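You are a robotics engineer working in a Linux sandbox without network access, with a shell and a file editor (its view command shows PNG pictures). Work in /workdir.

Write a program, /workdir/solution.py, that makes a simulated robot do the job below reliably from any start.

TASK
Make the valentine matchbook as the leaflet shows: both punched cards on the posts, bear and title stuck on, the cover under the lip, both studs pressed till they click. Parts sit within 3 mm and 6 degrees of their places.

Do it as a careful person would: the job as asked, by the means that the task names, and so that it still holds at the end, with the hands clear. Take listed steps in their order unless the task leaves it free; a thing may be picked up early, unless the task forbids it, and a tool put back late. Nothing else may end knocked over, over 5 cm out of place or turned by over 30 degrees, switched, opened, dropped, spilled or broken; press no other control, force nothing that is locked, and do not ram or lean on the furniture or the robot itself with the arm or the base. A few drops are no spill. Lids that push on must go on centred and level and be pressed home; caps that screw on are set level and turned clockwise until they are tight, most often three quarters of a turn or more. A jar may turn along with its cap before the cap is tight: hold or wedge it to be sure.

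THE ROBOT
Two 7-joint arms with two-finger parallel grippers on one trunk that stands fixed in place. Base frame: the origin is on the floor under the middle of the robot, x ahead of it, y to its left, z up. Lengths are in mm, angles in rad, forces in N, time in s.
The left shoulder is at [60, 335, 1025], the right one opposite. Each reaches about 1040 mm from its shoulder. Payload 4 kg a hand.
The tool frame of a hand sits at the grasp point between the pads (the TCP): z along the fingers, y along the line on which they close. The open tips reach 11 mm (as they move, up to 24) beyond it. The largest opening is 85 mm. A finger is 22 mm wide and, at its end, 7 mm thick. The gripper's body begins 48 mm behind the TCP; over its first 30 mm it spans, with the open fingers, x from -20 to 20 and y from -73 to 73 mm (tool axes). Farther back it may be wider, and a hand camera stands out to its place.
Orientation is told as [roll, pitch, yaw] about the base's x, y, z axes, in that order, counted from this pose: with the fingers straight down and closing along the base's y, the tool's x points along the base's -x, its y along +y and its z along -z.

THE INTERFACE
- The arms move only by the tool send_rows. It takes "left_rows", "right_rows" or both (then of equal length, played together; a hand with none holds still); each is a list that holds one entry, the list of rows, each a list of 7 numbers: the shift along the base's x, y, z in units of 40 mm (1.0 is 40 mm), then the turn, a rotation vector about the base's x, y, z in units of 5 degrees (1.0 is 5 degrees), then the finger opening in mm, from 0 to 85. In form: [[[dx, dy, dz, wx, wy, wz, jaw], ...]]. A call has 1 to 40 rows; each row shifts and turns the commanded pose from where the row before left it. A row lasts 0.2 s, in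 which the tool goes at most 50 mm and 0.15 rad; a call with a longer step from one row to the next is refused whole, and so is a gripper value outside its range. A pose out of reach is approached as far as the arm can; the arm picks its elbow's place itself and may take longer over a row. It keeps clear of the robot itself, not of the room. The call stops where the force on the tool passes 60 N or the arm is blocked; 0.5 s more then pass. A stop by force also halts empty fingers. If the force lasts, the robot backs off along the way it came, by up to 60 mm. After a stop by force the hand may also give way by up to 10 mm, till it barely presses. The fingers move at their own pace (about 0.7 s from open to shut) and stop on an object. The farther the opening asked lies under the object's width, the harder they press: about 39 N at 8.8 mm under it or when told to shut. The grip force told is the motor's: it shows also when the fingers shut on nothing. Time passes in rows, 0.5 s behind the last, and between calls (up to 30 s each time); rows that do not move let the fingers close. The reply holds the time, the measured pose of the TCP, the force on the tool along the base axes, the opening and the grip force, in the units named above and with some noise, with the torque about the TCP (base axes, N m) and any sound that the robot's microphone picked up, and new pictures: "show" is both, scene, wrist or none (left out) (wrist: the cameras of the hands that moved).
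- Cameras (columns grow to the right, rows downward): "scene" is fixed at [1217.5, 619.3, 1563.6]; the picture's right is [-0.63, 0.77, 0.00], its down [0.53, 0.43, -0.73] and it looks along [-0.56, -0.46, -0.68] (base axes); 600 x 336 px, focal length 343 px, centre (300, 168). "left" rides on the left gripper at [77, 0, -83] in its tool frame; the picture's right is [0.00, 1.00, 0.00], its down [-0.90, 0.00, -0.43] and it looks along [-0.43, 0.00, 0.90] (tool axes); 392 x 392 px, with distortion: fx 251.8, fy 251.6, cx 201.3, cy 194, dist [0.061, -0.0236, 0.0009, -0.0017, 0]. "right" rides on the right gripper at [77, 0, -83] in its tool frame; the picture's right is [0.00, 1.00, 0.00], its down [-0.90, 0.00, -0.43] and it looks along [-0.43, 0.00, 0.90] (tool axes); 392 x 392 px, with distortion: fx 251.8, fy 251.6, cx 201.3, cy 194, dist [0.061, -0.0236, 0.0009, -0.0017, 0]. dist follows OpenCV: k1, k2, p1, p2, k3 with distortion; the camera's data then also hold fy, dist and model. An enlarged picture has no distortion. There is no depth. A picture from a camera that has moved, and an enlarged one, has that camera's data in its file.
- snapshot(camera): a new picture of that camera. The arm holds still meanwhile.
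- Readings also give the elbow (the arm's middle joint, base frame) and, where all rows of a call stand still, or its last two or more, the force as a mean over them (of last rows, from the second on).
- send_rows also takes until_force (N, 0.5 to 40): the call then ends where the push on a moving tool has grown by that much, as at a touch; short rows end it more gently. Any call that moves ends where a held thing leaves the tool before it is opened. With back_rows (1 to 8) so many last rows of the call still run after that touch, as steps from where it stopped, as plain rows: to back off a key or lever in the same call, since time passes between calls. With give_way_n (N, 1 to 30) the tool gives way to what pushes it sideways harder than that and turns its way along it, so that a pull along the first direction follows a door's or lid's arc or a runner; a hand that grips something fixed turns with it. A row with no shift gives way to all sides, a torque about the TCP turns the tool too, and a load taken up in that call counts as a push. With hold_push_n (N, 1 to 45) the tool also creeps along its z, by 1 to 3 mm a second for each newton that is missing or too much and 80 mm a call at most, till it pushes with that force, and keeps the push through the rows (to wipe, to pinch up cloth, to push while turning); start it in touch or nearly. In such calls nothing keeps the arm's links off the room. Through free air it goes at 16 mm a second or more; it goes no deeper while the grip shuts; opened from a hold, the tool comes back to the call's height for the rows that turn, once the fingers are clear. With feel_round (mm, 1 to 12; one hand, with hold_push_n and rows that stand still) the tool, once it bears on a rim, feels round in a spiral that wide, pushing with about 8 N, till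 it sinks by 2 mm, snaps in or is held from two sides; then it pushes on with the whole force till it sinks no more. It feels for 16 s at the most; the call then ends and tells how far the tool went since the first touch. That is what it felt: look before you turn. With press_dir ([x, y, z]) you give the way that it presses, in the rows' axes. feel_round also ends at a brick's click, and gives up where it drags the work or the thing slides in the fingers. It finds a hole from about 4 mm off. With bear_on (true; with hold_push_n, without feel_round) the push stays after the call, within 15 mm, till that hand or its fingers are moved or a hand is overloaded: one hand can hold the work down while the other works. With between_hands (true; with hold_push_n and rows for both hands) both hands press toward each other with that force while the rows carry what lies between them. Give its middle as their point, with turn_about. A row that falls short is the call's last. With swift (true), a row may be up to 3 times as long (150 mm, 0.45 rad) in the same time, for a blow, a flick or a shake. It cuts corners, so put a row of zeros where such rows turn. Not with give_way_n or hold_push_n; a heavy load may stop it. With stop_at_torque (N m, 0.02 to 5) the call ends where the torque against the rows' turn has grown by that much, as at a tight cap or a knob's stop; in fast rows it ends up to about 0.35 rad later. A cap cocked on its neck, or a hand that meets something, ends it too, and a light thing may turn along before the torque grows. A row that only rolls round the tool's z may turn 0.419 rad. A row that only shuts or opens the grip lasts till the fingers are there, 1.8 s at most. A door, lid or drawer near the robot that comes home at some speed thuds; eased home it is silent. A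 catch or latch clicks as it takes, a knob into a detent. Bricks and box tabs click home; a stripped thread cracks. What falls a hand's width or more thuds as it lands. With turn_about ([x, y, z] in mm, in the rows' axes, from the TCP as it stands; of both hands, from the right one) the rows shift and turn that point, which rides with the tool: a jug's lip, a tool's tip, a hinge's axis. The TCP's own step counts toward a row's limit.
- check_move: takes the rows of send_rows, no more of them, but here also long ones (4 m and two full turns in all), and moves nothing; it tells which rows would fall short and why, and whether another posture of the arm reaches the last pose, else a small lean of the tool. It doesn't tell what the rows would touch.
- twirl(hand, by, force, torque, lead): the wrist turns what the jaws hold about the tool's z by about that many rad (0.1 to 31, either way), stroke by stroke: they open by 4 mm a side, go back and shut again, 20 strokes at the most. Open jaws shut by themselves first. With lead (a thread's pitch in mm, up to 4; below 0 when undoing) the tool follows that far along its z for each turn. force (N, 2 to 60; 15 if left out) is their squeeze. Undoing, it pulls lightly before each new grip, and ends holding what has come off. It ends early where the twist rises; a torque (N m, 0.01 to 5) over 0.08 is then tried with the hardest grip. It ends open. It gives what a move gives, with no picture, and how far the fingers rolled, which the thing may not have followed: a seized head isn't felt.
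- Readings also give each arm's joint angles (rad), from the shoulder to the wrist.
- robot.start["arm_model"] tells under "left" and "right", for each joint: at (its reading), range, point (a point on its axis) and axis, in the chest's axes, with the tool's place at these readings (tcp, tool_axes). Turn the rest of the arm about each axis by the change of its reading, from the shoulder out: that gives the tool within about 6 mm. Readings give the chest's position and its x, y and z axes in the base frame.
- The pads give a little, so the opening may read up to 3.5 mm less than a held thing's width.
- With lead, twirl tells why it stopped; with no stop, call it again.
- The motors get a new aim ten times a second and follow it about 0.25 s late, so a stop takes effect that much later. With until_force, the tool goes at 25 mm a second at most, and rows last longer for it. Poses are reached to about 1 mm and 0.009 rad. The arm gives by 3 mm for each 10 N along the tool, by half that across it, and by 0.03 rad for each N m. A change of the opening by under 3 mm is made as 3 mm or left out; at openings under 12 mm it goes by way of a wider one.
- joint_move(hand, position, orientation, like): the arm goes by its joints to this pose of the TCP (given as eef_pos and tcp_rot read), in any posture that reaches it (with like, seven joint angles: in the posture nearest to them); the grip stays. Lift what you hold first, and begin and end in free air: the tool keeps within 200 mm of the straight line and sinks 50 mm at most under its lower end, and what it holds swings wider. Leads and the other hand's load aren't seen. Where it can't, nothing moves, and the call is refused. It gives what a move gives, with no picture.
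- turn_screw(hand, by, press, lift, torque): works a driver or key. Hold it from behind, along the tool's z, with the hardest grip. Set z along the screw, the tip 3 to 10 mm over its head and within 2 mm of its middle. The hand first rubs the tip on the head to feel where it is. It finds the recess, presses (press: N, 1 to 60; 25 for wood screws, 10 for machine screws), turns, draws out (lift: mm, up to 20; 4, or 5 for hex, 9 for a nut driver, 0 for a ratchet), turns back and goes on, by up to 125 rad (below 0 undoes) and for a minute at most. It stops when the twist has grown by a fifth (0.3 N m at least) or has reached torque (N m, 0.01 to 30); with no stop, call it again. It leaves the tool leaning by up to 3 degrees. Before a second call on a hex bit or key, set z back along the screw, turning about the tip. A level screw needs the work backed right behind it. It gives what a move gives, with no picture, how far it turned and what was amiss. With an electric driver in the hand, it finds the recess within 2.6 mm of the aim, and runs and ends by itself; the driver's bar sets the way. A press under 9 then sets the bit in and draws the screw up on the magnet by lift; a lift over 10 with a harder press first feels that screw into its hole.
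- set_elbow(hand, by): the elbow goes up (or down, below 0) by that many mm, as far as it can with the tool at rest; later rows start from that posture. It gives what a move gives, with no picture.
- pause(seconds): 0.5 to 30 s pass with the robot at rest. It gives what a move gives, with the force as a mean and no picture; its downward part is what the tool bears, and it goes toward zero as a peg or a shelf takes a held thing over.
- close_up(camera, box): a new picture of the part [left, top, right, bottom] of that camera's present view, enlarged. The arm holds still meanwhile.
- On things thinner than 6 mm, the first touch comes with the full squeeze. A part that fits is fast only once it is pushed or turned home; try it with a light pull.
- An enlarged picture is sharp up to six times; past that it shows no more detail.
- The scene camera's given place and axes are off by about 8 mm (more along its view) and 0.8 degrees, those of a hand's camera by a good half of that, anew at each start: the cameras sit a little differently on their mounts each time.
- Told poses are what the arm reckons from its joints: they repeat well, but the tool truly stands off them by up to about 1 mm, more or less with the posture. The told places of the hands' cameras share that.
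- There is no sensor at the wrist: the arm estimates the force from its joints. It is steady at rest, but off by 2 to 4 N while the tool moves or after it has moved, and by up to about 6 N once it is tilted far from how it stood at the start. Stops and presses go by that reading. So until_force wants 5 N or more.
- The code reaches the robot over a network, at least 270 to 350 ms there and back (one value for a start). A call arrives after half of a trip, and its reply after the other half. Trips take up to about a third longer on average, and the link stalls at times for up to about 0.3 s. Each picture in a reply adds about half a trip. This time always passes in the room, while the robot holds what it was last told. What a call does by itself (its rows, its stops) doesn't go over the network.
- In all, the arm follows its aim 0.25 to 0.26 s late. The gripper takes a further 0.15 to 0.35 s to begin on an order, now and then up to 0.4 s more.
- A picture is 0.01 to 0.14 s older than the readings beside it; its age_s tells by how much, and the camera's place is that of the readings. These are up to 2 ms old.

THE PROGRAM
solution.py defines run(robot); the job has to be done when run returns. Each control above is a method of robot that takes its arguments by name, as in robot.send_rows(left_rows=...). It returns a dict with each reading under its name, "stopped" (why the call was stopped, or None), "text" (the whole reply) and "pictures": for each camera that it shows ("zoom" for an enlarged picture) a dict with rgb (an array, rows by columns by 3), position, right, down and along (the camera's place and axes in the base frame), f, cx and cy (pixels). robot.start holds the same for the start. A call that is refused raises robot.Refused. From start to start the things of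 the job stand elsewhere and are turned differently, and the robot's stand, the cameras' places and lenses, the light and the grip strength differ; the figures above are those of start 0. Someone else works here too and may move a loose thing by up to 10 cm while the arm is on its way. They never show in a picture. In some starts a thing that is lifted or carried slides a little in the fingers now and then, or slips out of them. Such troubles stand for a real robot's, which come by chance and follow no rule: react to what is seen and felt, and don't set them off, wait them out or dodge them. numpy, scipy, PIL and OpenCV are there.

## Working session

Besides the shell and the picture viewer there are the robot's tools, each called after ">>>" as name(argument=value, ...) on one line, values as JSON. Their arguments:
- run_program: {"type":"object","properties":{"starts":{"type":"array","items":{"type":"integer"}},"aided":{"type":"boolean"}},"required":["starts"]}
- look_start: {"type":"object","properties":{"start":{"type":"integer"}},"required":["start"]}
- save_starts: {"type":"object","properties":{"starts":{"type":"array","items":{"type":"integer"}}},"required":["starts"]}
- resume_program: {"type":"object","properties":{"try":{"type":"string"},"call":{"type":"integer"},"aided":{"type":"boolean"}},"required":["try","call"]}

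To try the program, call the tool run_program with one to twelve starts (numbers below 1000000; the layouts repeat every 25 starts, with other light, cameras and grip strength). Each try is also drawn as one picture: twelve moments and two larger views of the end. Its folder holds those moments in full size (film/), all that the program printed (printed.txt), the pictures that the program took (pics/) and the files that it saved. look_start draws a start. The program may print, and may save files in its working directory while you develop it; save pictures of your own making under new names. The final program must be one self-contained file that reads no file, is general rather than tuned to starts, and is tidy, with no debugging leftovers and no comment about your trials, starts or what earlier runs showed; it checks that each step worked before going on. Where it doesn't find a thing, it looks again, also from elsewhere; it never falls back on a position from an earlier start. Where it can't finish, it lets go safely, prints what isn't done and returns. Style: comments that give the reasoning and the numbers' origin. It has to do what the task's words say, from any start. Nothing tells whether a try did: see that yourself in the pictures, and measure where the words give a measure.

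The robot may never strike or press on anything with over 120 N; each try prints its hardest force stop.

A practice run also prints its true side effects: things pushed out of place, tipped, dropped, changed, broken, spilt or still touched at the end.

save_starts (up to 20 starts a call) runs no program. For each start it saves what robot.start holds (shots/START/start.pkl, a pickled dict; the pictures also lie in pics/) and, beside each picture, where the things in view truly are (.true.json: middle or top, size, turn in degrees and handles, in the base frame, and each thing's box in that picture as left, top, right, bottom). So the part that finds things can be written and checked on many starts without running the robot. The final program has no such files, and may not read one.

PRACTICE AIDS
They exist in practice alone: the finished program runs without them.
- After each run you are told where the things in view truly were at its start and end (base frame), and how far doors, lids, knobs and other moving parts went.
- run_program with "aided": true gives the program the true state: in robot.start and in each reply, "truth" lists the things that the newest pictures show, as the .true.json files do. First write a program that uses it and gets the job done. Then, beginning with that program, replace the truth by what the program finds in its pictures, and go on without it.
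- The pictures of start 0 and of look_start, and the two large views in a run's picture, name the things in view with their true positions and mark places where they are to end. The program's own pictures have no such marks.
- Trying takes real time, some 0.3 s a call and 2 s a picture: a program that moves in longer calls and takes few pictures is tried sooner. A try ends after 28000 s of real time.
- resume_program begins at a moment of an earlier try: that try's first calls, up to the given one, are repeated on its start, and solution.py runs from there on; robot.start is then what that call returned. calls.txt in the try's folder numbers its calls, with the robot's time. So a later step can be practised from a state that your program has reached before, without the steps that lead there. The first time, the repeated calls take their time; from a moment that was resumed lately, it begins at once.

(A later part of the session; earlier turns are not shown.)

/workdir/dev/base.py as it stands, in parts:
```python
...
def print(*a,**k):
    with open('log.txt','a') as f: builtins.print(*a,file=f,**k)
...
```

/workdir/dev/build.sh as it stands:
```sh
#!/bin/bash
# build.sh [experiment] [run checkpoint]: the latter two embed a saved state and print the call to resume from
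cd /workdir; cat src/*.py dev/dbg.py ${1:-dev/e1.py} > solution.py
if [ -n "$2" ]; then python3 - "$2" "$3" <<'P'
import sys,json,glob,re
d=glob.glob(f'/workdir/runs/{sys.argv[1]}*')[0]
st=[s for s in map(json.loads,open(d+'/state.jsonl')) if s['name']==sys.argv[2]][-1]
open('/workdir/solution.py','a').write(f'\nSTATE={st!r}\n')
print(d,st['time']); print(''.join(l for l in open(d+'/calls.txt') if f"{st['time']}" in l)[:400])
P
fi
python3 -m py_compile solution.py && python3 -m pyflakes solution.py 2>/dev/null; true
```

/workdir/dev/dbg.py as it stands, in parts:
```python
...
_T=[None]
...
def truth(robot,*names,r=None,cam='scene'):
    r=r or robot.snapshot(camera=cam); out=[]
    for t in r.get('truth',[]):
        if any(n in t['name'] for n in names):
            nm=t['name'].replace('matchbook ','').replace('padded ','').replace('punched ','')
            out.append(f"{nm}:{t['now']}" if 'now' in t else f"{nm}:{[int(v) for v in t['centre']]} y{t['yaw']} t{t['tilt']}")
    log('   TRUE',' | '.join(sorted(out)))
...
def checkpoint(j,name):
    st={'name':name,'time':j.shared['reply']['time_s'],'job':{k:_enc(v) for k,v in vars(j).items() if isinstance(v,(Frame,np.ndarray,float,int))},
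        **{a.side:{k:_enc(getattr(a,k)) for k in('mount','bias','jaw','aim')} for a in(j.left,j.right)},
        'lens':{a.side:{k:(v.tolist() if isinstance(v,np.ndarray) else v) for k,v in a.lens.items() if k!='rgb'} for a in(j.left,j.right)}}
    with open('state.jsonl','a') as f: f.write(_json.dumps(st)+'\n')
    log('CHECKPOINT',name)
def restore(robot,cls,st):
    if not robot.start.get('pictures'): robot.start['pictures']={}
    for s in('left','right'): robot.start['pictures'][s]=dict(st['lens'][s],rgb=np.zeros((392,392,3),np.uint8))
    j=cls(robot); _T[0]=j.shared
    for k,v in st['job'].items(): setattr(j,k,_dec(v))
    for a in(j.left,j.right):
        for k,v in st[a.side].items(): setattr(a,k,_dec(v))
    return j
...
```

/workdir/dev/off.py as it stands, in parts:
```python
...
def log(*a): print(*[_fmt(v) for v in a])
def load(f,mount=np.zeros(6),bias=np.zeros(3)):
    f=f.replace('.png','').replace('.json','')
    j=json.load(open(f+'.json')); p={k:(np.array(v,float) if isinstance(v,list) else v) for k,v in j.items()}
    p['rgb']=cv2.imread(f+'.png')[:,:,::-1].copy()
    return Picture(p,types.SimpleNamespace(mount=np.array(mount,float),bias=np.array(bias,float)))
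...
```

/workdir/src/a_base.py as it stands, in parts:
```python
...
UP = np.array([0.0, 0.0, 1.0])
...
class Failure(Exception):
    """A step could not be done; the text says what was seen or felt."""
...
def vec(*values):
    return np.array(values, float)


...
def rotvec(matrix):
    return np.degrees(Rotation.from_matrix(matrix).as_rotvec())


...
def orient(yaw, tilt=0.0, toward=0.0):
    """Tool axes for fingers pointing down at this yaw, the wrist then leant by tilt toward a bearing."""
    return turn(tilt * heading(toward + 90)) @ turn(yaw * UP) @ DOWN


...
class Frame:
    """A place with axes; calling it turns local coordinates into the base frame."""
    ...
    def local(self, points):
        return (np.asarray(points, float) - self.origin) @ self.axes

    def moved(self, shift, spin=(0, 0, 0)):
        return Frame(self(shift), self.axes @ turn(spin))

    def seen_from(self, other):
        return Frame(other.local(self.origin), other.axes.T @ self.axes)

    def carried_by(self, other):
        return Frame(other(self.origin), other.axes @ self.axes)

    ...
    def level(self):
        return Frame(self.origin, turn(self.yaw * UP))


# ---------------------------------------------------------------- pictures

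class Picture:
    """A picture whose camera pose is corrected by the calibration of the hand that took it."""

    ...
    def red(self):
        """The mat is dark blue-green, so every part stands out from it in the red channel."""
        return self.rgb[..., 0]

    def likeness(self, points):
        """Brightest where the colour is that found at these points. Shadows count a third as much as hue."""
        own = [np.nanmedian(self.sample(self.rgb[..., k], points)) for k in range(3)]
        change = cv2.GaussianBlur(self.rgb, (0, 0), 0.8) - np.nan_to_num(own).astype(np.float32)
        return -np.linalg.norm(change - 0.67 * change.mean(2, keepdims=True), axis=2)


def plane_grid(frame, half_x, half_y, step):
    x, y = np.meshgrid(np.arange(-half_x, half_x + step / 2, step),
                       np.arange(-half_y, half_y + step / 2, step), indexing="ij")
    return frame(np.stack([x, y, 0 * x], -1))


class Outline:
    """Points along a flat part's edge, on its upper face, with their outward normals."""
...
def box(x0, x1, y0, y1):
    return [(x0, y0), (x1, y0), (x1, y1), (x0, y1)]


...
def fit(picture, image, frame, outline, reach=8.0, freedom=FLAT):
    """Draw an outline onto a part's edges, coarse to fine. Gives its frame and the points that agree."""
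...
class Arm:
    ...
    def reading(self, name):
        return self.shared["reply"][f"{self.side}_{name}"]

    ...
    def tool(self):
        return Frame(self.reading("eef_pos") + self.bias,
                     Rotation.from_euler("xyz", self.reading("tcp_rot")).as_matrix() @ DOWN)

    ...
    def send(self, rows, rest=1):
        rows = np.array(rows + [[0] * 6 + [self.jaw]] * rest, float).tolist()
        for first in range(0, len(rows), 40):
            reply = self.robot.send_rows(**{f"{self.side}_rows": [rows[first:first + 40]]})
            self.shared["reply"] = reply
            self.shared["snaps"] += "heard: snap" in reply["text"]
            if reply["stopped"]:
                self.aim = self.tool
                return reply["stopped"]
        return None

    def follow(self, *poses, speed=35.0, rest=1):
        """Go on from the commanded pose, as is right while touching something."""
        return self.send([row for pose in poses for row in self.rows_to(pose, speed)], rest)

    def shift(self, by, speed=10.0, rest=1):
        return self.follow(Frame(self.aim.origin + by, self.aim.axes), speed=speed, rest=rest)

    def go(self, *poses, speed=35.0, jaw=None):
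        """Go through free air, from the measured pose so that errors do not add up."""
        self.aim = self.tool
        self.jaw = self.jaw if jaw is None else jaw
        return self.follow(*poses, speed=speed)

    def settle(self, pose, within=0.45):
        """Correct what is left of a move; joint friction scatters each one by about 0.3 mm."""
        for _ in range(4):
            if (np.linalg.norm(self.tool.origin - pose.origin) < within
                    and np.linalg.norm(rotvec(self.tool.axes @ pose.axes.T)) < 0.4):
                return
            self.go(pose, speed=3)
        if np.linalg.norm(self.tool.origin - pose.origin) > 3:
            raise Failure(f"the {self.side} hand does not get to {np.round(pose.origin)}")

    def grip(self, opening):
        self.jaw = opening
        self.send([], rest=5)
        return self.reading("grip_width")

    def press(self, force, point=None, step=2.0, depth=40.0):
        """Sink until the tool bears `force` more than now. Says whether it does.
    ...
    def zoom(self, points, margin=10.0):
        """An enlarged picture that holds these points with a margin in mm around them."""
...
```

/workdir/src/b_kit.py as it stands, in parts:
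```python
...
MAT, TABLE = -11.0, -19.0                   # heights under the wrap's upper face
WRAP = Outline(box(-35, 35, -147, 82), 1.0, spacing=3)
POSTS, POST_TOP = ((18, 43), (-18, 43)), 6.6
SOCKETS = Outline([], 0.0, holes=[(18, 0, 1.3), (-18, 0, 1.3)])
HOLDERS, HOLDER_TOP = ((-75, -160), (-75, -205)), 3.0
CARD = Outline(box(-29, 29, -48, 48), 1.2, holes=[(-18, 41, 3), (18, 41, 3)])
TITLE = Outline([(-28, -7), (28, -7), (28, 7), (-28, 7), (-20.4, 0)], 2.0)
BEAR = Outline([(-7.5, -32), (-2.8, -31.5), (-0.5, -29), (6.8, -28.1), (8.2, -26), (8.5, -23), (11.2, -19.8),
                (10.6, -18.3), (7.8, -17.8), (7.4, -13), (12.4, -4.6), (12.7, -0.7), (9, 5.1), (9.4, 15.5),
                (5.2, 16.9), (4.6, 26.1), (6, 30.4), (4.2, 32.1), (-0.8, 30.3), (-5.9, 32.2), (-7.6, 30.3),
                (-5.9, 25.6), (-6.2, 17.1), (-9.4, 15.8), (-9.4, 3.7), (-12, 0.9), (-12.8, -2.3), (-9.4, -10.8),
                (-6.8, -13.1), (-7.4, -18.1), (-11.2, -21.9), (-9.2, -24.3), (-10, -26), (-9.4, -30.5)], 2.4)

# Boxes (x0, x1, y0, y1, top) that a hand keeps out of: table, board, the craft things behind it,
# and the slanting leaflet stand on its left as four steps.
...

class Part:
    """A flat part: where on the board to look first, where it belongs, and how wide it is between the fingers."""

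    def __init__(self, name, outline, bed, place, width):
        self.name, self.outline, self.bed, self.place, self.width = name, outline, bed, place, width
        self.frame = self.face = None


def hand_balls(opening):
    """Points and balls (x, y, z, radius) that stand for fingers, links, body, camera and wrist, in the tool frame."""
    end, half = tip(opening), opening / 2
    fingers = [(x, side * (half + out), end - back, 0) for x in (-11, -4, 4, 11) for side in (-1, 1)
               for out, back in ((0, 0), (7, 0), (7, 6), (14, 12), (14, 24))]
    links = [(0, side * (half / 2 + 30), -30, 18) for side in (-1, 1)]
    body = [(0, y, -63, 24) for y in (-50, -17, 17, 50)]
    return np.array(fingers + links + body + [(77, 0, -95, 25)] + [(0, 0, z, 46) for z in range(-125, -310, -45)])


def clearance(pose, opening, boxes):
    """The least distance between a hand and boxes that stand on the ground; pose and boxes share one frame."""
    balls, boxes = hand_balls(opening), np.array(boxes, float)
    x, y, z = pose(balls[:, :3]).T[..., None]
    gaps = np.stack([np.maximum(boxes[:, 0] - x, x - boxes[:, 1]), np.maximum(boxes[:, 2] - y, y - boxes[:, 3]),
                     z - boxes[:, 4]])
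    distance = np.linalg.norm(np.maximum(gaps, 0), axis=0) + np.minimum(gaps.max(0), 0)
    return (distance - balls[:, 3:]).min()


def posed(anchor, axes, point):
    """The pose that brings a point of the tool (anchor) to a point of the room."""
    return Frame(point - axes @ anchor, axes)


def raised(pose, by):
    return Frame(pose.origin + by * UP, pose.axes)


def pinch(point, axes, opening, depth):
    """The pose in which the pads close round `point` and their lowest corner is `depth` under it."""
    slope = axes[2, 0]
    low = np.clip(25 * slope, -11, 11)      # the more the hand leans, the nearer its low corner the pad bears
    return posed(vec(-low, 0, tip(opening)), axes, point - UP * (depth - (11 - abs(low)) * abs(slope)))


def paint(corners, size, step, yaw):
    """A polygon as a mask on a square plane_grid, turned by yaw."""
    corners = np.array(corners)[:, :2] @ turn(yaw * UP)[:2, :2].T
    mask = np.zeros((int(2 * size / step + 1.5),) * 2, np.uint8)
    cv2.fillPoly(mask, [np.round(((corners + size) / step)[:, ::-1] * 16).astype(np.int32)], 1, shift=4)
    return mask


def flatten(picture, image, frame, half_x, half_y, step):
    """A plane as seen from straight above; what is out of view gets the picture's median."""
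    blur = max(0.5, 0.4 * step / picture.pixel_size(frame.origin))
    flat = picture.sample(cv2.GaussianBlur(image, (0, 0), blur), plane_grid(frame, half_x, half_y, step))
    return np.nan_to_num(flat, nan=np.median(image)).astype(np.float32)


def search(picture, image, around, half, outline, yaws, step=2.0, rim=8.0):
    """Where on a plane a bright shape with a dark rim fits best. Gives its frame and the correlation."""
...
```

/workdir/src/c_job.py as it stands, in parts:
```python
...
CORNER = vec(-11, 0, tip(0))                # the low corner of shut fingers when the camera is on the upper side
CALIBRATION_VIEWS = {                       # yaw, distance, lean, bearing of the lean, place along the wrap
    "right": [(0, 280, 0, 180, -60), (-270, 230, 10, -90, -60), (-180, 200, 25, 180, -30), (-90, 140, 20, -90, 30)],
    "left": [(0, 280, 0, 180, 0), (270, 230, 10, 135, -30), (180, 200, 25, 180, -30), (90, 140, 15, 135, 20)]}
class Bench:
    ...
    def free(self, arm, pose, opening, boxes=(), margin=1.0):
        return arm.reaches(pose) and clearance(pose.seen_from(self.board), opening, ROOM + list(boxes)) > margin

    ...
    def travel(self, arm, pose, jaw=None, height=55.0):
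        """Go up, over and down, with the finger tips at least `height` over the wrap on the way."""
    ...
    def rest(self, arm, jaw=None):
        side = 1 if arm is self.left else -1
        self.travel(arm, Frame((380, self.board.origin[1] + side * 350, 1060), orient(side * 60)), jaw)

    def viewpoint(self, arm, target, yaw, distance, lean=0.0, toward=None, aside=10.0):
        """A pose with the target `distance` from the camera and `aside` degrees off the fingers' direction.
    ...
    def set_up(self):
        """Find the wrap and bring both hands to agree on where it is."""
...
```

```bash
cd /workdir; python3 - <<'E'
s=open('src/a_base.py').read()
a=s.index('    def settle('); b=s.index('    def grip(')
s=s[:a]+'''    def lower(self, pose, *heights):
        """Come down over a pose by way of these heights.

        Joint friction scatters each stop by about 0.3 mm, so only half of what is left gets corrected.
        """
        self.go(raised(pose, heights[0]), speed=10)
        for height in heights[1:]:
            error = self.tool.seen_from(self.aim)
            self.aim = self.aim.moved(error.origin / 2, rotvec(error.axes) / 2)
            self.follow(raised(pose, height), speed=2)

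'''+s[b:]
s=s.replace('''

# ---------------------------------------------------------------- pictures
''','''

def posed(anchor, axes, point):
    """The pose that brings a point of the tool (anchor) to a point of the room."""
    return Frame(point - axes @ anchor, axes)


def raised(frame, by):
    return Frame(frame.origin + by * UP, frame.axes)


def carrying(held, place):
    """The pose that brings a part, which sits in the tool's frame as `held`, to a place."""
    return Frame((0, 0, 0)).seen_from(held).carried_by(place)


# ---------------------------------------------------------------- pictures
''')
open('src/a_base.py','w').write(s)

s=open('src/b_kit.py').read()
a=s.index('def posed('); b=s.index('def pinch(')
s=s[:a]+s[b:]
a=s.index('# Boxes (x0'); b=s.index('class Part:')
s=s[:a]+'''# Boxes (x0, x1, y0, y1, top, slant in x per height) that a hand keeps out of: table, board, the craft
# things behind the board, and the leaflet's slanting stand on its left with the ribs that prop it.
ROOM = [(-160, 900, -900, 900, TABLE, 0), (-105, 95, -300, 240, MAT, 0), (150, 900, -900, 900, 40, 0),
        (-135, -62, 258, 750, 250, 0.52), (-60, 110, 330, 750, 250, 0)]


'''+s[b:]
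s=s.replace('''[..., None]
    gaps = np.stack([np.maximum(boxes[:, 0] - x, x - boxes[:, 1]), np.maximum(boxes[:, 2] - y, y - boxes[:, 3]),
                     z - boxes[:, 4]])''','''[..., None]
    x0, x1, y0, y1, top, slant = boxes.T
    gaps = np.stack([np.maximum(x0 + slant * z - x, x - x1 - slant * z), np.maximum(y0 - y, y - y1), z - top])''')
a=s.index('class Part:'); b=s.index('def hand_balls')
s=s[:a]+'''class Part:
    """A flat part: its bed on the board, where to look first, and its place on the book."""

    def __init__(self, name, outline, bed, place):
        self.name, self.outline, self.bed, self.place = name, outline, vec(*bed), vec(*place)
        self.half = np.abs(outline.corners).max(0)[:2]
        self.width = 2 * self.half[0]       # every part is pinched across x
        self.frame = self.face = None       # where it was last seen, and its print as seen there


'''+s[b:]
s=s.replace('SOCKETS = Outline','CLOSED = Outline(box(-35, 35, -52.5, 52.5), 7.0, spacing=3)\nSOCKETS = Outline')
open('src/b_kit.py','w').write(s)
E
cat > src/d_parts.py <<'E'


PITCH = 4.5     # a card is threaded holes first: at this slope they reach the bottom with the finger tips
PRESSER = orient(118, 60, 118)              # the left hand's thin way in beside the right one, clear of the stand


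class Parts(Bench):
    """Taking the flat parts from their beds and putting them on the book."""

    def find_book(self, picture, outline=WRAP, height=0.0):
        """Measure the wrap anew: it lies loose and creeps when it is touched."""
        frame, agree = fit(picture, picture.red(), raised(self.book, height), outline, 3, vec(5, 5, 0.2, 0.05, 0.05, 3))
        log("book", raised(frame, -height).seen_from(self.board), agree.sum())
        if agree.sum() < 25:
            raise Failure("the wrap is no longer where it was")
        self.book = Frame(vec(*frame.origin[:2], self.book.origin[2]), frame.level().axes)

    def choose_grip(self, part, grips, depth, place):
        """The first of these grips (arm, point, axes) that is free both at the part and at its place."""
        for arm, point, axes in grips:
            poses = [pinch(f(point), f.axes @ axes, part.width, depth) for f in (part.frame, place)]
            if all(self.free(arm, raised(pose, up), part.width + 12) for pose in poses for up in (0, 25)):
                return arm, point, axes
        raise Failure(f"no hand can carry the {part.name} from where it lies")

    def locate(self, arm, part):
        picture = arm.zoom(part.frame(part.outline.corners), margin=12)
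        frame, score = search(picture, picture.red(), part.frame, (10, 10), part.outline, range(-8, 9, 4), step=1, rim=4)
        frame, agree = fit(picture, picture.red(), frame, part.outline, 3, vec(9, 9, 0.3, 0.1, 0.1, 9))
        log("locate", part.name, frame.seen_from(self.board), score, agree.mean())
        if score < 0.5 or agree.mean() < 0.45:
            return False
        part.frame = frame.level()
        part.face = flatten(picture, picture.rgb[..., 1], part.frame, *np.round(part.half), 0.5)
        return True

    def take(self, part, grips, depth, place):
        """Pinch a part by its edges and lift it. Gives the arm and the part's frame in the tool's."""
        part.frame = self.board.moved(vec(*part.bed, part.outline.thickness + 1))
        arm, point, axes = self.choose_grip(part, grips, depth, place)

        def pose():
            return pinch(part.frame(point), part.frame.axes @ axes, part.width, depth)

        self.travel(arm, raised(pose(), 25), jaw=part.width + 12)
        if not self.locate(arm, part):
            raise Failure(f"the {part.name} is not on its bed")
        arm.lower(pose(), 8, 3, 0)
        arm.grip(part.width - 3)
        log("gripped", arm.side, point, arm.reading("grip_width"), arm.reading("grasp_force"), arm.tool.origin - pose().origin)
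        held = part.frame.seen_from(arm.tool)
        arm.shift(25 * UP, speed=8)
        return arm, held

    # ------------------------------------------------------------ cards

    def card_grips(self):
        """With the camera over the holes; upright if the reach allows, else leant toward the shoulder."""
        for lean, y in itertools.product((0, 10, 20, 30, 40), (-10, -20, -33)):
            yield self.right, vec(0, y, 0), orient(-90, lean, -90)
            yield self.left, vec(0, y, 0), orient(-90, lean, 90)

    @staticmethod
    def see_card(picture, guess, freedom):
        image = picture.likeness(plane_grid(guess.moved((0, 22, 0)), 20, 12, 2))
        frame, agree = fit(picture, image, guess, CARD, 2, freedom)
        log("card", frame.seen_from(guess), rotvec(frame.seen_from(guess).axes), agree.mean())
        return frame

    def thread_card(self, part):
        def place(height, back=0.0):
            """The card with its holes' upper rims at this height over the posts' feet."""
            return self.book.moved((0, 43 - back, height), (-PITCH, 0, 0)).moved((0, -41, 0))

        def look():
            return arm.zoom(self.book([(x, y, 4) for x in (-35, 35) for y in (15, 82)]), margin=5)

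        arm, held = self.take(part, self.card_grips(), 3.8, place(POST_TOP))
        for _ in range(6):
            # High up the card hides the wrap, and its edges show against the dark mat.
            self.travel(arm, carrying(held, place(45)))
            card = held.carried_by(arm.tool)
            held = self.see_card(arm.zoom(card(CARD.corners)), card, vec(1, 3, 1, 2, 1, 1)).seen_from(arm.tool)
            # Just short of the posts, one picture holds both them and the holes.
            arm.lower(carrying(held, place(POST_TOP + 3, back=14)), 6, 0)
            picture = look()
            self.find_book(picture)
            held = self.see_card(picture, held.carried_by(arm.tool), vec(2, 3, 0.05, 0.05, 0.5, 1)).seen_from(arm.tool)
            arm.lower(carrying(held, place(POST_TOP + 2)), 5, 3, 1.5, 0)
            log("above", self.book.local(held.carried_by(arm.tool)(0, 41, 0)))
            arm.shift(-4.5 * UP, speed=1)
            card = self.see_card(look(), held.carried_by(arm.tool), vec(2, 0.1, 0.05, 5, 0.5, 1))
            log("holes", self.book.local(card(0, 41, 0)))
            if self.book.local(card(0, 41, 0))[2] < POST_TOP - 0.7:
                break
            arm.shift(10 * UP, speed=3)
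        else:
            raise Failure(f"the {part.name} does not go onto the posts")
        arm.grip(part.width + 7)
        arm.shift(25 * UP, speed=8)
        picture = arm.zoom(self.book([(x, y, 0) for x in (-35, 35) for y in (-46, 82)]), margin=5)
        self.find_book(picture)
        self.see_card(picture, self.book.moved(part.place), vec(2, 3, 1, 5, 1, 2))
        return arm

    # ------------------------------------------------------------ stickers

    @staticmethod
    def see_print(picture, part, guess):
        """Find a sticker near a guess by its own print, whatever lies behind it. Gives frame and correlation."""
        half, best = np.round(part.half), (guess, -1.0)
        shape = paint(part.outline.corners, half.max(), 0.5, 0)
        cut = (2 * (half.max() - half)).astype(int)
        mask = shape[cut[0]:len(shape) - cut[0], cut[1]:len(shape) - cut[1]].astype(np.float32)
        for yaw in np.arange(-12, 12.1, 0.75):
            around = guess.moved((0, 0, 0), yaw * UP)
            flat = flatten(picture, picture.rgb[..., 1], around, *half + 8, 0.5)
            score = cv2.matchTemplate(flat, part.face, cv2.TM_CCOEFF_NORMED, mask=mask)
            i, j = np.unravel_index(np.nan_to_num(score).argmax(), score.shape)
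            if score[i, j] > best[1]:
                best = (around.moved((i / 2 - 8, j / 2 - 8, 0)), float(score[i, j]))
        log("print", best[0].seen_from(guess), best[1])
        return best

    def stick(self, part, hold, spot, book_outline, book_height):
        """The right hand brings a sticker. Its glue clings to fingers, so the left pins it down before they open."""
        def place():
            return self.book.moved(part.place)

        def look():
            picture = arm.zoom(self.book([(x, y, 8) for x in (-35, 35) for y in (-53, 82 - 4 * book_height)]), margin=5)
            self.find_book(picture, book_outline, book_height)
            return picture

        gap = 1.6                           # the finger tips reach 1.2 mm under the sticker
        grips = [(self.right, vec(0, hold, 0), orient(-90, 45, -90))]
        arm, held = self.take(part, grips, part.outline.thickness + 1.2, place())
        self.travel(arm, carrying(held, raised(place(), 12)))
        self.travel(self.left, posed(CORNER, self.book.axes @ PRESSER, place()(-20, spot + 40, 30)), jaw=0)
        held = self.see_print(look(), part, held.carried_by(arm.tool))[0].seen_from(arm.tool)
        arm.lower(carrying(held, place()), 8, 4, gap)
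        log("lowered", place().local(held.carried_by(arm.tool).origin), arm.reading("ft_force"))
        self.see_print(look(), part, held.carried_by(arm.tool))
        self.left.lower(posed(CORNER, self.book.axes @ PRESSER, place()(0, spot, gap)), 12, 2)
        self.left.press(5)
        log("pinned", place().local(self.left.tool(CORNER)), self.left.reading("ft_force"), arm.reading("ft_force"))
        self.see_print(look(), part, held.carried_by(arm.tool))
        arm.grip(part.width + 10)
        self.see_print(look(), part, place())
        arm.shift(self.book.axes @ vec(0, -15, 25), speed=5)
        self.see_print(look(), part, place())
        self.left.press(6)
        log("pressed", place().local(self.left.tool(CORNER)), self.left.reading("ft_force"))
        self.left.shift(20 * UP, speed=3)
        self.left.shift(self.book.axes @ vec(-20, 40, 10))
        self.see_print(look(), part, place())


BLUE = dict(name="blue card", outline=CARD, bed=(35, 185), place=(0, 2, 1.2))
PINK = dict(name="pink card", outline=CARD, bed=(35, -245), place=(0, 2, 2.4))
BEAR_ = dict(name="bear", outline=BEAR, bed=(-60, 168), place=(0, -7.5, 4.8))
TITLE_ = dict(name="title", outline=TITLE, bed=(-60, -265), place=(0, -35, 9))
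E
cat > dev/e1.py <<'E'
def run(robot):
    j=Parts(robot); _T[0]=j.shared
    j.set_up(); checkpoint(j,'setup')
    arm=j.thread_card(Part(**BLUE))
    if arm is j.left: j.rest(arm)
    arm=j.thread_card(Part(**PINK)); truth(robot,'punched',cam=arm.side)
    checkpoint(j,'pink')
    j.stick(Part(**BEAR_),-8,17,WRAP,0); truth(robot,'punched','bear',cam='right')
    checkpoint(j,'bear')
E
dev/build.sh; cat > /tmp/t.py <<'E'
exec(open('/workdir/dev/off.py').read())
class R: pass
import pickle
r=R(); r.start=pickle.load(open('/workdir/shots/0/start.pkl','rb'))
j=Parts(r)
for x in (590,640,690,710):
  for y in (-130,-80,-30,20,70):
    j.book=j.board=Frame((x,y,769)); out=[]
    for P in (BLUE,PINK,BEAR_,TITLE_):
        p=Part(**P); p.frame=j.board.moved(vec(*p.bed,2))
        try:
            if P in (BLUE,PINK): a,pt,ax=j.choose_grip(p,j.card_grips(),3.8,j.book.moved((0,2,9),(-4.5,0,0)))
            else: a,pt,ax=j.choose_grip(p,[(j.right,vec(0,-8,0),orient(-90,45,-90))],3.6,j.book.moved(p.place))
            out.append((a.side,int(pt[1]),round(np.degrees(np.arcsin(ax[2,0])))))
        except Failure as e: out.append('NO')
    for arm in (j.left,j.right):
        for yaw,d,l,t,yy in CALIBRATION_VIEWS[arm.side]:
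            try: j.viewpoint(arm,j.book(0,yy,0),yaw,d,l,t,18)
            except Failure as e: out.append((arm.side,yaw))
    print(x,y,out, j.free(j.left,posed(CORNER,PRESSER,j.book(-20,50,35)),0))
E
python3 /tmp/t.py
```

```text
590 -130 [('right', -10, 0), ('right', -10, 0), ('right', -8, 45), ('right', -8, 45)] True
590 -80 [('right', -10, 0), ('right', -10, 0), ('right', -8, 45), ('right', -8, 45)] True
590 -30 [('left', -10, 0), ('right', -10, 0), ('right', -8, 45), ('right', -8, 45)] True
590 20 [('left', -10, 0), ('right', -10, 0), ('right', -8, 45), ('right', -8, 45)] True
590 70 [('left', -10, 0), ('right', -10, 0), ('right', -8, 45), ('right', -8, 45)] True
640 -130 [('right', -33, 0), ('right', -10, 0), ('right', -8, 45), ('right', -8, 45)] True
640 -80 [('left', -10, 0), ('right', -10, 0), ('right', -8, 45), ('right', -8, 45)] True
640 -30 [('left', -10, 0), ('right', -10, 0), ('right', -8, 45), ('right', -8, 45)] True
640 20 [('left', -10, 0), ('right', -10, 0), ('right', -8, 45), ('right', -8, 45)] True
640 70 [('left', -10, 0), ('right', -20, 0), ('right', -8, 45), ('right', -8, 45)] True
690 -130 [('right', -20, 20), ('right', -10, 0), ('right', -8, 45), ('right', -8, 45)] True
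690 -80 [('right', -10, 30), ('right', -10, 0), ('right', -8, 45), ('right', -8, 45)] True
690 -30 [('left', -20, -10), ('right', -10, 0), ('right', -8, 45), ('right', -8, 45)] True
690 20 [('left', -10, 0), ('right', -10, 10), ('right', -8, 45), ('right', -8, 45)] True
690 70 [('left', -10, 0), ('right', -10, 20), ('right', -8, 45), ('right', -8, 45)] True
710 -130 [('right', -20, 30), ('right', -10, 0), ('right', -8, 45), ('right', -8, 45)] True
710 -80 [('right', -20, 40), ('right', -10, 0), ('right', -8, 45), ('right', -8, 45)] True
710 -30 ['NO', ('right', -10, 10), ('right', -8, 45), ('right', -8, 45)] True
710 20 [('left', -20, -10), ('right', -33, 10), ('right', -8, 45), ('right', -8, 45)] True
710 70 [('left', -10, 0), ('right', -33, 20), ('right', -8, 45), ('right', -8, 45)] True
```

>>> run_program(starts=[16,19,2], aided=true)

```text
start 16: the program ran to its end; ended at 218 s after 112 calls; force stops 0; side effects: none; picture: runs/029_start16/film.png
truly, at the start (base frame, mm): blue punched card middle [625.0, 155.0, 771.0], turned 178.0 degrees; pink punched card middle [625.0, -275.0, 771.0], turned -178.0 degrees; padded bear sticker middle [530.0, 138.0, 771.0], turned 180.0 degrees; padded title sticker middle [530.0, -295.0, 771.0], turned 180.0 degrees; red press stud middle [562.0, -198.0, 766.0], turned -81.0 degrees; red press stud middle [476.0, -76.0, 758.0], turned 137.0 degrees; matchbook wrap front cover middle [590.0, -133.0, 768.0], turned to -0.0 degrees (shut 90.0, open 0.0); matchbook leaflet middle [573.0, 442.0, 883.0], turned -87.0 degrees; matchbook wrap spine middle [590.0, -86.0, 768.0], turned to -0.0 degrees (shut 90.0, open 0.0); grey project board middle [585.0, -60.0, 760.0], turned -90.0 degrees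; matchbook wrap middle [590.0, -30.0, 768.0], turned 180.0 degrees; matchbook wrap foot fold middle [590.0, 26.0, 768.0], turned to 0.0 degrees (shut 90.0, open 0.0); matchbook wrap lip middle [590.0, 41.0, 768.0], turned to 0.0 degrees (shut 90.0, open 0.0); floral card scrap middle [786.0, -204.0, 756.0], turned -92.0 degrees; word sticker middle [746.0, -455.0, 751.0], turned -90.0 degrees
truly, at the end (base frame, mm): blue punched card middle [590.0, -28.0, 770.0], turned -180.0 degrees; pink punched card middle [590.0, -28.0, 771.0], turned -180.0 degrees; padded bear sticker middle [591.0, -37.0, 773.0], turned 180.0 degrees; padded title sticker middle [530.0, -295.0, 771.0], turned 180.0 degrees; red press stud middle [476.0, -76.0, 758.0], turned 137.0 degrees; matchbook wrap spine middle [590.0, -86.0, 769.0], turned to 0.2 degrees (shut 90.0, open 0.0); matchbook wrap lip middle [590.0, 41.0, 769.0], turned to 0.0 degrees (shut 90.0, open 0.0); matchbook wrap foot fold middle [590.0, 26.0, 769.0], turned to 0.1 degrees (shut 90.0, open 0.0); grey project board middle [585.0, -60.0, 760.0], turned -90.0 degrees; matchbook wrap middle [590.0, -30.0, 768.0], turned 180.0 degrees; matchbook wrap front cover middle [590.0, -133.0, 769.0], turned to -0.0 degrees (shut 90.0, open 0.0); floral card scrap middle [786.0, -204.0, 756.0], turned -92.0 degrees; decorated library card middle [868.0, -128.0, 765.0], turned -68.0 degrees; black craft mat middle [899.0, -101.0, 753.0], turned -90.0 degrees; envelope cutout middle [863.0, 135.0, 757.0], turned -90.0 degrees; scoring board middle [920.0, -87.0, 762.0], turned -89.0 degrees
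truly, parts that move: matchbook wrap front cover turns from 90 (shut) to 0 (open) degrees: -0 at the start, -0 to -0 on the way, -0 at the end; matchbook wrap spine turns from 90 (shut) to 0 (open) degrees: -0 at the start, -0 to 0.2 on the way, 0.2 at the end; matchbook wrap foot fold turns from 90 (shut) to 0 (open) degrees: 0 at the start, 0 to 0.1 on the way, 0.1 at the end; matchbook wrap lip turns from 90 (shut) to 0 (open) degrees: 0 at the start, 0 to 0 on the way, 0 at the end

start 19: the program crashed; ended at 210 s after 115 calls; force stops 0; side effects: mb card blue is still touched; picture: runs/029_start19/film.png
truly, at the start (base frame, mm): blue punched card middle [725.0, 255.0, 771.0], turned 178.0 degrees; pink punched card middle [725.0, -175.0, 771.0], turned -178.0 degrees; padded bear sticker middle [630.0, 238.0, 771.0], turned 180.0 degrees; padded title sticker middle [630.0, -195.0, 771.0], turned 180.0 degrees; red press stud middle [671.0, -92.0, 766.0], turned -107.0 degrees; red press stud middle [632.0, -2.0, 766.0], turned 155.0 degrees; matchbook wrap front cover middle [690.0, -33.0, 768.0], turned to -0.0 degrees (shut 90.0, open 0.0); matchbook wrap spine middle [690.0, 14.0, 768.0], turned to -0.0 degrees (shut 90.0, open 0.0); grey project board middle [685.0, 40.0, 760.0], turned -90.0 degrees; matchbook wrap middle [690.0, 70.0, 768.0], turned 180.0 degrees; matchbook wrap foot fold middle [690.0, 126.0, 768.0], turned to 0.0 degrees (shut 90.0, open 0.0); matchbook wrap lip middle [690.0, 141.0, 768.0], turned to 0.0 degrees (shut 90.0, open 0.0); matchbook leaflet middle [671.0, 596.0, 883.0], turned -86.0 degrees; floral card scrap middle [886.0, -104.0, 756.0], turned -92.0 degrees
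truly, at the end (base frame, mm): blue punched card middle [700.0, 109.0, 810.0], turned -173.0 degrees; pink punched card middle [725.0, -175.0, 771.0], turned -178.0 degrees; padded bear sticker middle [630.0, 238.0, 771.0], turned 180.0 degrees; padded title sticker middle [630.0, -195.0, 771.0], turned 180.0 degrees; red press stud middle [632.0, -2.0, 766.0], turned 155.0 degrees; matchbook wrap middle [690.0, 70.0, 768.0], turned 180.0 degrees; matchbook wrap foot fold middle [690.0, 126.0, 769.0], turned to 0.1 degrees (shut 90.0, open 0.0); matchbook wrap lip middle [690.0, 141.0, 769.0], turned to 0.0 degrees (shut 90.0, open 0.0); grey project board middle [685.0, 40.0, 760.0], turned -90.0 degrees; matchbook wrap spine middle [690.0, 14.0, 769.0], turned to 0.1 degrees (shut 90.0, open 0.0); matchbook wrap front cover middle [690.0, -33.0, 769.0], turned to -0.0 degrees (shut 90.0, open 0.0); floral card scrap middle [886.0, -104.0, 756.0], turned -92.0 degrees; decorated library card middle [968.0, -28.0, 765.0], turned -68.0 degrees; envelope cutout middle [963.0, 235.0, 757.0], turned -90.0 degrees; black craft mat middle [999.0, -1.0, 753.0], turned -90.0 degrees; black jar lid middle [1013.0, 158.0, 769.0], turned -89.0 degrees
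truly, parts that move: matchbook wrap front cover turns from 90 (shut) to 0 (open) degrees: -0 at the start, -0 to -0 on the way, -0 at the end; matchbook wrap spine turns from 90 (shut) to 0 (open) degrees: -0 at the start, -0 to 0.1 on the way, 0.1 at the end; matchbook wrap foot fold turns from 90 (shut) to 0 (open) degrees: 0 at the start, 0 to 0.1 on the way, 0.1 at the end; matchbook wrap lip turns from 90 (shut) to 0 (open) degrees: 0 at the start, 0 to 0 on the way, 0 at the end
Traceback (most recent call last):
  File "solution.py", line 779, in run
    arm=j.thread_card(Part(**BLUE))
  File "solution.py", line 663, in thread_card
    raise Failure(f"the {part.name} does not go onto the posts")
<run_path>.Failure: the blue card does not go onto the posts

start 2: the program ran to its end; ended at 230 s after 113 calls; force stops 0; side effects: none; picture: runs/029_start2/film.png
truly, at the start (base frame, mm): blue punched card middle [725.0, 155.0, 771.0], turned 178.0 degrees; pink punched card middle [725.0, -275.0, 771.0], turned -178.0 degrees; padded bear sticker middle [630.0, 138.0, 771.0], turned 180.0 degrees; padded title sticker middle [630.0, -295.0, 771.0], turned 180.0 degrees; red press stud middle [571.0, -313.0, 758.0], turned -37.0 degrees; red press stud middle [774.0, -146.0, 766.0], turned -28.0 degrees; matchbook wrap front cover middle [690.0, -133.0, 768.0], turned to -0.0 degrees (shut 90.0, open 0.0); matchbook wrap spine middle [690.0, -86.0, 768.0], turned to -0.0 degrees (shut 90.0, open 0.0); grey project board middle [685.0, -60.0, 760.0], turned -90.0 degrees; matchbook wrap middle [690.0, -30.0, 768.0], turned 180.0 degrees; matchbook wrap foot fold middle [690.0, 26.0, 768.0], turned to 0.0 degrees (shut 90.0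, open 0.0); matchbook wrap lip middle [690.0, 41.0, 768.0], turned to 0.0 degrees (shut 90.0, open 0.0)
truly, at the end (base frame, mm): blue punched card middle [690.0, -29.0, 770.0], turned -180.0 degrees; pink punched card middle [690.0, -28.0, 771.0], turned 180.0 degrees; padded bear sticker middle [690.0, -37.0, 773.0], turned 179.0 degrees; padded title sticker middle [630.0, -295.0, 771.0], turned 180.0 degrees; matchbook wrap spine middle [690.0, -85.0, 769.0], turned to 0.3 degrees (shut 90.0, open 0.0); matchbook wrap lip middle [690.0, 41.0, 769.0], turned to 0.0 degrees (shut 90.0, open 0.0); matchbook wrap foot fold middle [690.0, 26.0, 769.0], turned to 0.1 degrees (shut 90.0, open 0.0); grey project board middle [685.0, -60.0, 760.0], turned -90.0 degrees; matchbook wrap middle [690.0, -30.0, 768.0], turned 180.0 degrees; matchbook wrap front cover middle [690.0, -133.0, 769.0], turned to -0.0 degrees (shut 90.0, open 0.0); decorated library card middle [968.0, -128.0, 765.0], turned -68.0 degrees; black craft mat middle [999.0, -101.0, 753.0], turned -90.0 degrees; envelope cutout middle [963.0, 135.0, 757.0], turned -90.0 degrees; scoring board middle [1020.0, -87.0, 762.0], turned -89.0 degrees; black jar lid middle [1013.0, 58.0, 769.0], turned -89.0 degrees; blank library card middle [1005.0, 165.0, 756.0], turned -72.0 degrees
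truly, parts that move: matchbook wrap front cover turns from 90 (shut) to 0 (open) degrees: -0 at the start, -0 to -0 on the way, -0 at the end; matchbook wrap spine turns from 90 (shut) to 0 (open) degrees: -0 at the start, -0 to 0.3 on the way, 0.3 at the end; matchbook wrap foot fold turns from 90 (shut) to 0 (open) degrees: 0 at the start, 0 to 0.1 on the way, 0.1 at the end; matchbook wrap lip turns from 90 (shut) to 0 (open) degrees: 0 at the start, 0 to 0 on the way, 0 at the end
```

```bash
cd /workdir; for s in 16 19 2; do echo == $s; awk '/CHECKPOINT setup/{f=1} f' runs/029_start$s/log.txt | cut -c1-130 | grep -v ' book '; done
```

```text
== 16
87.7 CHECKPOINT setup
96.1 locate blue card <[35.15, 185.14, 1.72] y-2.64 t0.1> 0.78 1.00
103.4 gripped left [0.0, -20.0, 0.0] 58.10 17.50 [0.02, 0.27, 0.04]
108.0 card <[0.22, 0.03, 0.2] y0.02 t0.7> [0.12, -0.71, 0.02] 0.77
111.9 card <[0.18, -0.54, 0.08] y-0.03 t0.1> [0.03, 0.13, -0.03] 0.64
117.7 above [0.07, 43.0, 8.31]
119.7 card <[0.27, 0.23, -0.01] y-0.02 t0.1> [0.09, 0.11, -0.02] 0.63
119.7 holes [0.15, 43.13, 4.15]
124.2 card <[0.34, -0.34, -0.33] y0.18 t0.3> [0.3, -0.13, 0.18] 0.90
136.2 locate pink card <[34.76, -244.71, 1.74] y2.02 t0.1> 0.77 1.00
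143.5 gripped right [0.0, -10.0, 0.0] 58.10 18.40 [0.64, -0.2, 0.15]
148.5 card <[-0.03, 0.1, 0.14] y-0.04 t0.4> [-0.18, 0.38, -0.03] 0.76
152.5 card <[0.24, 0.07, -0.03] y-0.04 t0.2> [-0.02, 0.18, -0.04] 0.48
158.3 above [0.1, 43.34, 8.19]
160.3 card <[0.01, -0.04, -0.02] y-0.01 t0.7> [-0.61, 0.39, -0.01] 0.49
160.3 holes [0.12, 42.96, 3.23]
164.8 card <[0.18, -0.59, -0.11] y0.12 t0.5> [-0.43, 0.28, 0.12] 0.72
164.8    TRUE blue card:[590, -28, 770] y-180.0 t0 | pink card:[590, -29, 771] y-180.0 t0
164.8 CHECKPOINT pink
168.6 locate bear <[-60.07, 169.13, 4.28] y0.54 t0.0> 0.81 0.97
175.8 gripped right [0.0, -8.0, 0.0] 24.40 17.40 [-0.19, -0.07, -0.22]
185.2 print <[-0.5, 0.01, 0.0] y-0.75 t0.0> 0.91
190.1 lowered [0.41, 0.25, 1.75] [0.4, 0.1, 2.3]
190.1 print <[0.0, 0.0, 0.0] y0.75 t0.0> 0.90
202.2 pinned [-0.19, 17.5, -0.61] [-0.9, 0.8, 8.4] [0.2, 0.5, 1.4]
202.2 print <[0.0, 0.0, 0.0] y0.00 t0.0> 0.48
205.1 print <[-8.41, -7.57, 0.0] y-3.00 t0.0> 0.36
208.0 print <[-4.69, -9.18, 0.0] y12.00 t0.0> 0.25
212.3 pressed [-0.0, 17.84, -1.02] [-2.7, 2.5, 14.7]
216.7 print <[0.49, 0.51, 0.0] y0.75 t0.0> 0.84
216.7    TRUE bear sticker:[591, -37, 773] y180.0 t0 | blue card:[590, -28, 770] y-180.0 t0 | pink card:[590, -28, 771] y-180.0 t0
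216.7 CHECKPOINT bear
== 19
87.1 CHECKPOINT setup
95.7 locate blue card <[34.42, 184.84, 1.65] y-2.26 t0.1> 0.79 1.00
103.4 gripped left [0.0, -20.0, 0.0] 58.00 18.00 [0.07, -0.13, 0.91]
107.9 card <[1.34, 0.19, 0.52] y0.20 t1.4> [0.04, -1.42, 0.2] 0.74
111.1 card <[-0.38, -0.01, 0.0] y0.47 t0.0> [0.0, 0.03, 0.47] 0.15
117.3 above [11.29, 114.45, 48.37]
119.3 card <[0.13, 0.0, 0.0] y0.00 t0.2> [-0.21, 0.02, 0.0] 0.15
119.3 holes [11.62, 114.14, 43.92]
123.1 card <[-0.16, -0.39, -0.22] y-0.51 t0.1> [-0.03, -0.08, -0.51] 0.70
126.6 card <[0.27, 0.0, 0.0] y0.45 t0.0> [0.0, 0.02, 0.45] 0.14
139.1 above [8.79, 92.21, 29.1]
141.2 card <[-0.47, 0.14, 0.0] y-0.59 t1.0> [-0.95, 0.25, -0.59] 0.25
141.2 holes [8.62, 92.28, 23.61]
144.7 card <[0.01, 0.05, 0.3] y-0.52 t0.0> [-0.01, 0.05, -0.52] 0.66
147.6 card <[-0.31, 0.14, -0.01] y0.16 t0.4> [-0.01, -0.43, 0.16] 0.38
153.5 above [6.53, 90.29, 34.81]
155.6 card <[-0.4, 0.06, -0.0] y-0.02 t0.5> [-0.46, -0.13, -0.02] 0.37
155.6 holes [6.66, 90.51, 29.98]
159.2 card <[-0.2, 0.1, 0.23] y-0.08 t0.5> [0.29, 0.45, -0.08] 0.62
166.0 card <[0.41, -0.14, -0.01] y0.02 t0.4> [-0.01, -0.42, 0.02] 0.34
171.9 above [6.0, 83.77, 31.87]
173.9 card <[-0.02, -0.08, -0.02] y-0.13 t0.7> [-0.62, -0.21, -0.13] 0.48
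173.9 holes [6.01, 83.75, 26.62]
177.5 card <[-0.35, -0.17, 1.22] y0.07 t0.8> [0.82, 0.12, 0.07] 0.57
180.4 card <[-0.39, 0.52, 0.01] y-0.11 t0.3> [0.01, 0.33, -0.11] 0.26
190.3 above [4.73, 79.88, 27.44]
192.4 card <[-0.04, 0.03, -0.03] y-0.42 t3.8> [-3.76, -0.05, -0.42] 0.47
192.4 holes [5.43, 79.68, 20.36]
196.0 card <[0.75, -0.06, -1.02] y0.12 t0.4> [-0.17, -0.39, 0.12] 0.64
199.0 card <[0.27, -0.43, -0.03] y-0.01 t0.2> [-0.01, -0.25, -0.01] 0.37
204.9 above [4.43, 79.38, 31.86]
206.9 card <[-0.35, 0.09, -0.04] y-0.21 t2.1> [-2.05, 0.16, -0.2] 0.54
206.9 holes [4.5, 79.36, 25.64]
== 2
92.5 CHECKPOINT setup
101.1 locate blue card <[34.17, 185.06, 1.6] y-1.77 t0.0> 0.83 1.00
108.7 gripped left [0.0, -20.0, 0.0] 58.00 18.90 [0.82, -0.03, 0.75]
113.2 card <[0.87, 0.58, -0.56] y-0.24 t3.2> [-3.24, -0.17, -0.25] 0.90
117.5 card <[0.11, 0.1, -0.11] y-0.10 t0.1> [0.02, -0.11, -0.1] 0.69
123.6 above [-0.67, 43.2, 9.46]
125.6 card <[-0.04, -0.27, -0.04] y-0.15 t0.8> [-0.8, 0.18, -0.15] 0.67
125.6 holes [-0.29, 42.29, 3.87]
130.3 card <[0.36, -0.88, -0.3] y0.06 t0.2> [0.12, 0.12, 0.06] 0.95
143.1 locate pink card <[35.76, -244.55, 1.86] y1.99 t0.0> 0.81 1.00
150.6 gripped right [0.0, -10.0, 0.0] 58.00 18.00 [-0.19, 0.1, 0.04]
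156.4 card <[0.03, 0.48, -0.22] y-0.06 t0.5> [-0.09, 0.45, -0.05] 0.81
161.4 card <[-0.03, -0.21, 0.0] y-0.11 t0.0> [0.01, 0.02, -0.11] 0.52
167.4 above [0.25, 43.32, 8.94]
169.5 card <[-0.09, -0.21, -0.02] y0.14 t0.6> [0.52, 0.2, 0.13] 0.54
169.5 holes [0.06, 43.13, 4.71]
174.2 card <[0.23, -0.19, -0.35] y-0.16 t0.1> [0.05, 0.01, -0.16] 0.87
174.2    TRUE blue card:[690, -29, 770] y-180.0 t0 | pink card:[690, -29, 771] y180.0 t0
174.2 CHECKPOINT pink
178.1 locate bear <[-60.85, 168.95, 4.26] y0.60 t0.0> 0.85 0.90
185.5 gripped right [0.0, -8.0, 0.0] 23.90 17.80 [0.63, -0.09, 0.91]
195.4 print <[1.0, 0.01, -0.0] y0.75 t0.0> 0.91
200.6 lowered [0.36, 0.02, 1.83] [-0.8, -0.7, 1.5]
200.6 print <[-0.5, 0.0, -0.0] y-0.00 t0.0> 0.91
211.1 pinned [-0.18, 17.08, -0.31] [-0.6, -0.2, 5.3] [-0.4, -0.9, 0.3]
211.1 print <[-0.5, -0.5, -0.0] y-0.00 t0.0> 0.43
214.2 print <[0.5, -0.01, 0.0] y-0.75 t0.0> 0.31
217.2 print <[0.5, -0.01, 0.0] y-0.75 t0.0> 0.31
223.6 pressed [0.07, 17.11, -0.67] [-3.2, 1.6, 13.4]
228.1 print <[0.0, 0.0, 0.0] y-0.00 t0.0> 0.88
228.1    TRUE bear sticker:[690, -37, 773] y179.0 t0 | blue card:[690, -29, 770] y-180.0 t0 | pink card:[690, -28, 771] y180.0 t0
228.1 CHECKPOINT bear
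```

```bash
cd /workdir; python3 - <<'E'
s=open('src/a_base.py').read()
s=s.replace('''            if reply["stopped"]:
''','''            log_reply(self, reply)
            if reply["stopped"]:
''')
open('src/a_base.py','w').write(s)
E
cat >> dev/dbg.py <<'E'
def log_reply(arm,reply):
    extra=[l for l in reply['text'].split('\n') if l and not l.startswith(('time_s','left_','right_','chest'))]
    if extra: log('   REPLY',arm.side,' / '.join(extra)[:330],'q',np.degrees(arm.reading('joint angles')).round(),'tool',arm.tool.origin)
E
cat > dev/e2.py <<'E'
def run(robot):
    j=restore(robot,Parts,STATE)
    p=Part(**BLUE)
    arm,held=j.take(p,j.card_grips(),3.8,j.book.moved((0,2,9),(-4.5,0,0)))
    log(np.degrees(arm.reading('joint angles')).round(),arm.reading('elbow'))
    for z in (45,15):
        P=carrying(held,j.book.moved((0,2,z),(-4.5,0,0))); j.travel(arm,P); log(arm.tool.origin-P.origin,np.degrees(arm.reading('joint angles')).round(),arm.reading('elbow'))
E
dev/build.sh dev/e2.py 029_start19 setup
```

```text
/workdir/runs/029_start19 87.1
36 87.1 s send_rows
```

>>> resume_program(try="029_start19", call=36, aided=true)

```text
start 19: the program ran to its end; ended at 109 s after 9 calls; force stops 0; side effects: mb card blue is still touched; picture: runs/030_start19/film.png
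truly, at the start (base frame, mm): blue punched card middle [725.0, 255.0, 771.0], turned 178.0 degrees; pink punched card middle [725.0, -175.0, 771.0], turned -178.0 degrees; padded bear sticker middle [630.0, 238.0, 771.0], turned 180.0 degrees; padded title sticker middle [630.0, -195.0, 771.0], turned 180.0 degrees; red press stud middle [671.0, -92.0, 766.0], turned -107.0 degrees; red press stud middle [632.0, -2.0, 766.0], turned 155.0 degrees; matchbook wrap front cover middle [690.0, -33.0, 768.0], turned to -0.0 degrees (shut 90.0, open 0.0); matchbook wrap spine middle [690.0, 14.0, 768.0], turned to -0.0 degrees (shut 90.0, open 0.0); grey project board middle [685.0, 40.0, 760.0], turned -90.0 degrees; matchbook wrap middle [690.0, 70.0, 768.0], turned 180.0 degrees; matchbook wrap foot fold middle [690.0, 126.0, 768.0], turned to 0.0 degrees (shut 90.0, open 0.0); matchbook wrap lip middle [690.0, 141.0, 768.0], turned to 0.0 degrees (shut 90.0, open 0.0); matchbook leaflet middle [671.0, 596.0, 883.0], turned -86.0 degrees; floral card scrap middle [886.0, -104.0, 756.0], turned -92.0 degrees
truly, at the end (base frame, mm): blue punched card middle [702.0, 145.0, 831.0], turned 180.0 degrees; pink punched card middle [725.0, -175.0, 771.0], turned -178.0 degrees; padded bear sticker middle [630.0, 238.0, 771.0], turned 180.0 degrees; padded title sticker middle [630.0, -195.0, 771.0], turned 180.0 degrees; red press stud middle [632.0, -2.0, 766.0], turned 155.0 degrees; matchbook wrap foot fold middle [690.0, 126.0, 769.0], turned to 0.1 degrees (shut 90.0, open 0.0); matchbook wrap lip middle [690.0, 141.0, 769.0], turned to 0.0 degrees (shut 90.0, open 0.0); matchbook wrap middle [690.0, 70.0, 768.0], turned 180.0 degrees; grey project board middle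 [685.0, 40.0, 760.0], turned -90.0 degrees; matchbook wrap spine middle [690.0, 14.0, 769.0], turned to 0.1 degrees (shut 90.0, open 0.0); matchbook wrap front cover middle [690.0, -33.0, 769.0], turned to -0.0 degrees (shut 90.0, open 0.0); envelope cutout middle [963.0, 235.0, 757.0], turned -90.0 degrees; floral card scrap middle [886.0, -104.0, 756.0], turned -92.0 degrees; decorated library card middle [968.0, -28.0, 765.0], turned -68.0 degrees; black jar lid middle [1013.0, 158.0, 769.0], turned -89.0 degrees; black craft mat middle [999.0, -1.0, 753.0], turned -90.0 degrees
truly, parts that move: matchbook wrap front cover turns from 90 (shut) to 0 (open) degrees: -0 at the start, -0 to -0 on the way, -0 at the end; matchbook wrap spine turns from 90 (shut) to 0 (open) degrees: -0 at the start, -0 to 0.1 on the way, 0.1 at the end; matchbook wrap foot fold turns from 90 (shut) to 0 (open) degrees: 0 at the start, 0 to 0.1 on the way, 0.1 at the end; matchbook wrap lip turns from 90 (shut) to 0 (open) degrees: 0 at the start, 0 to 0 on the way, 0 at the end
```

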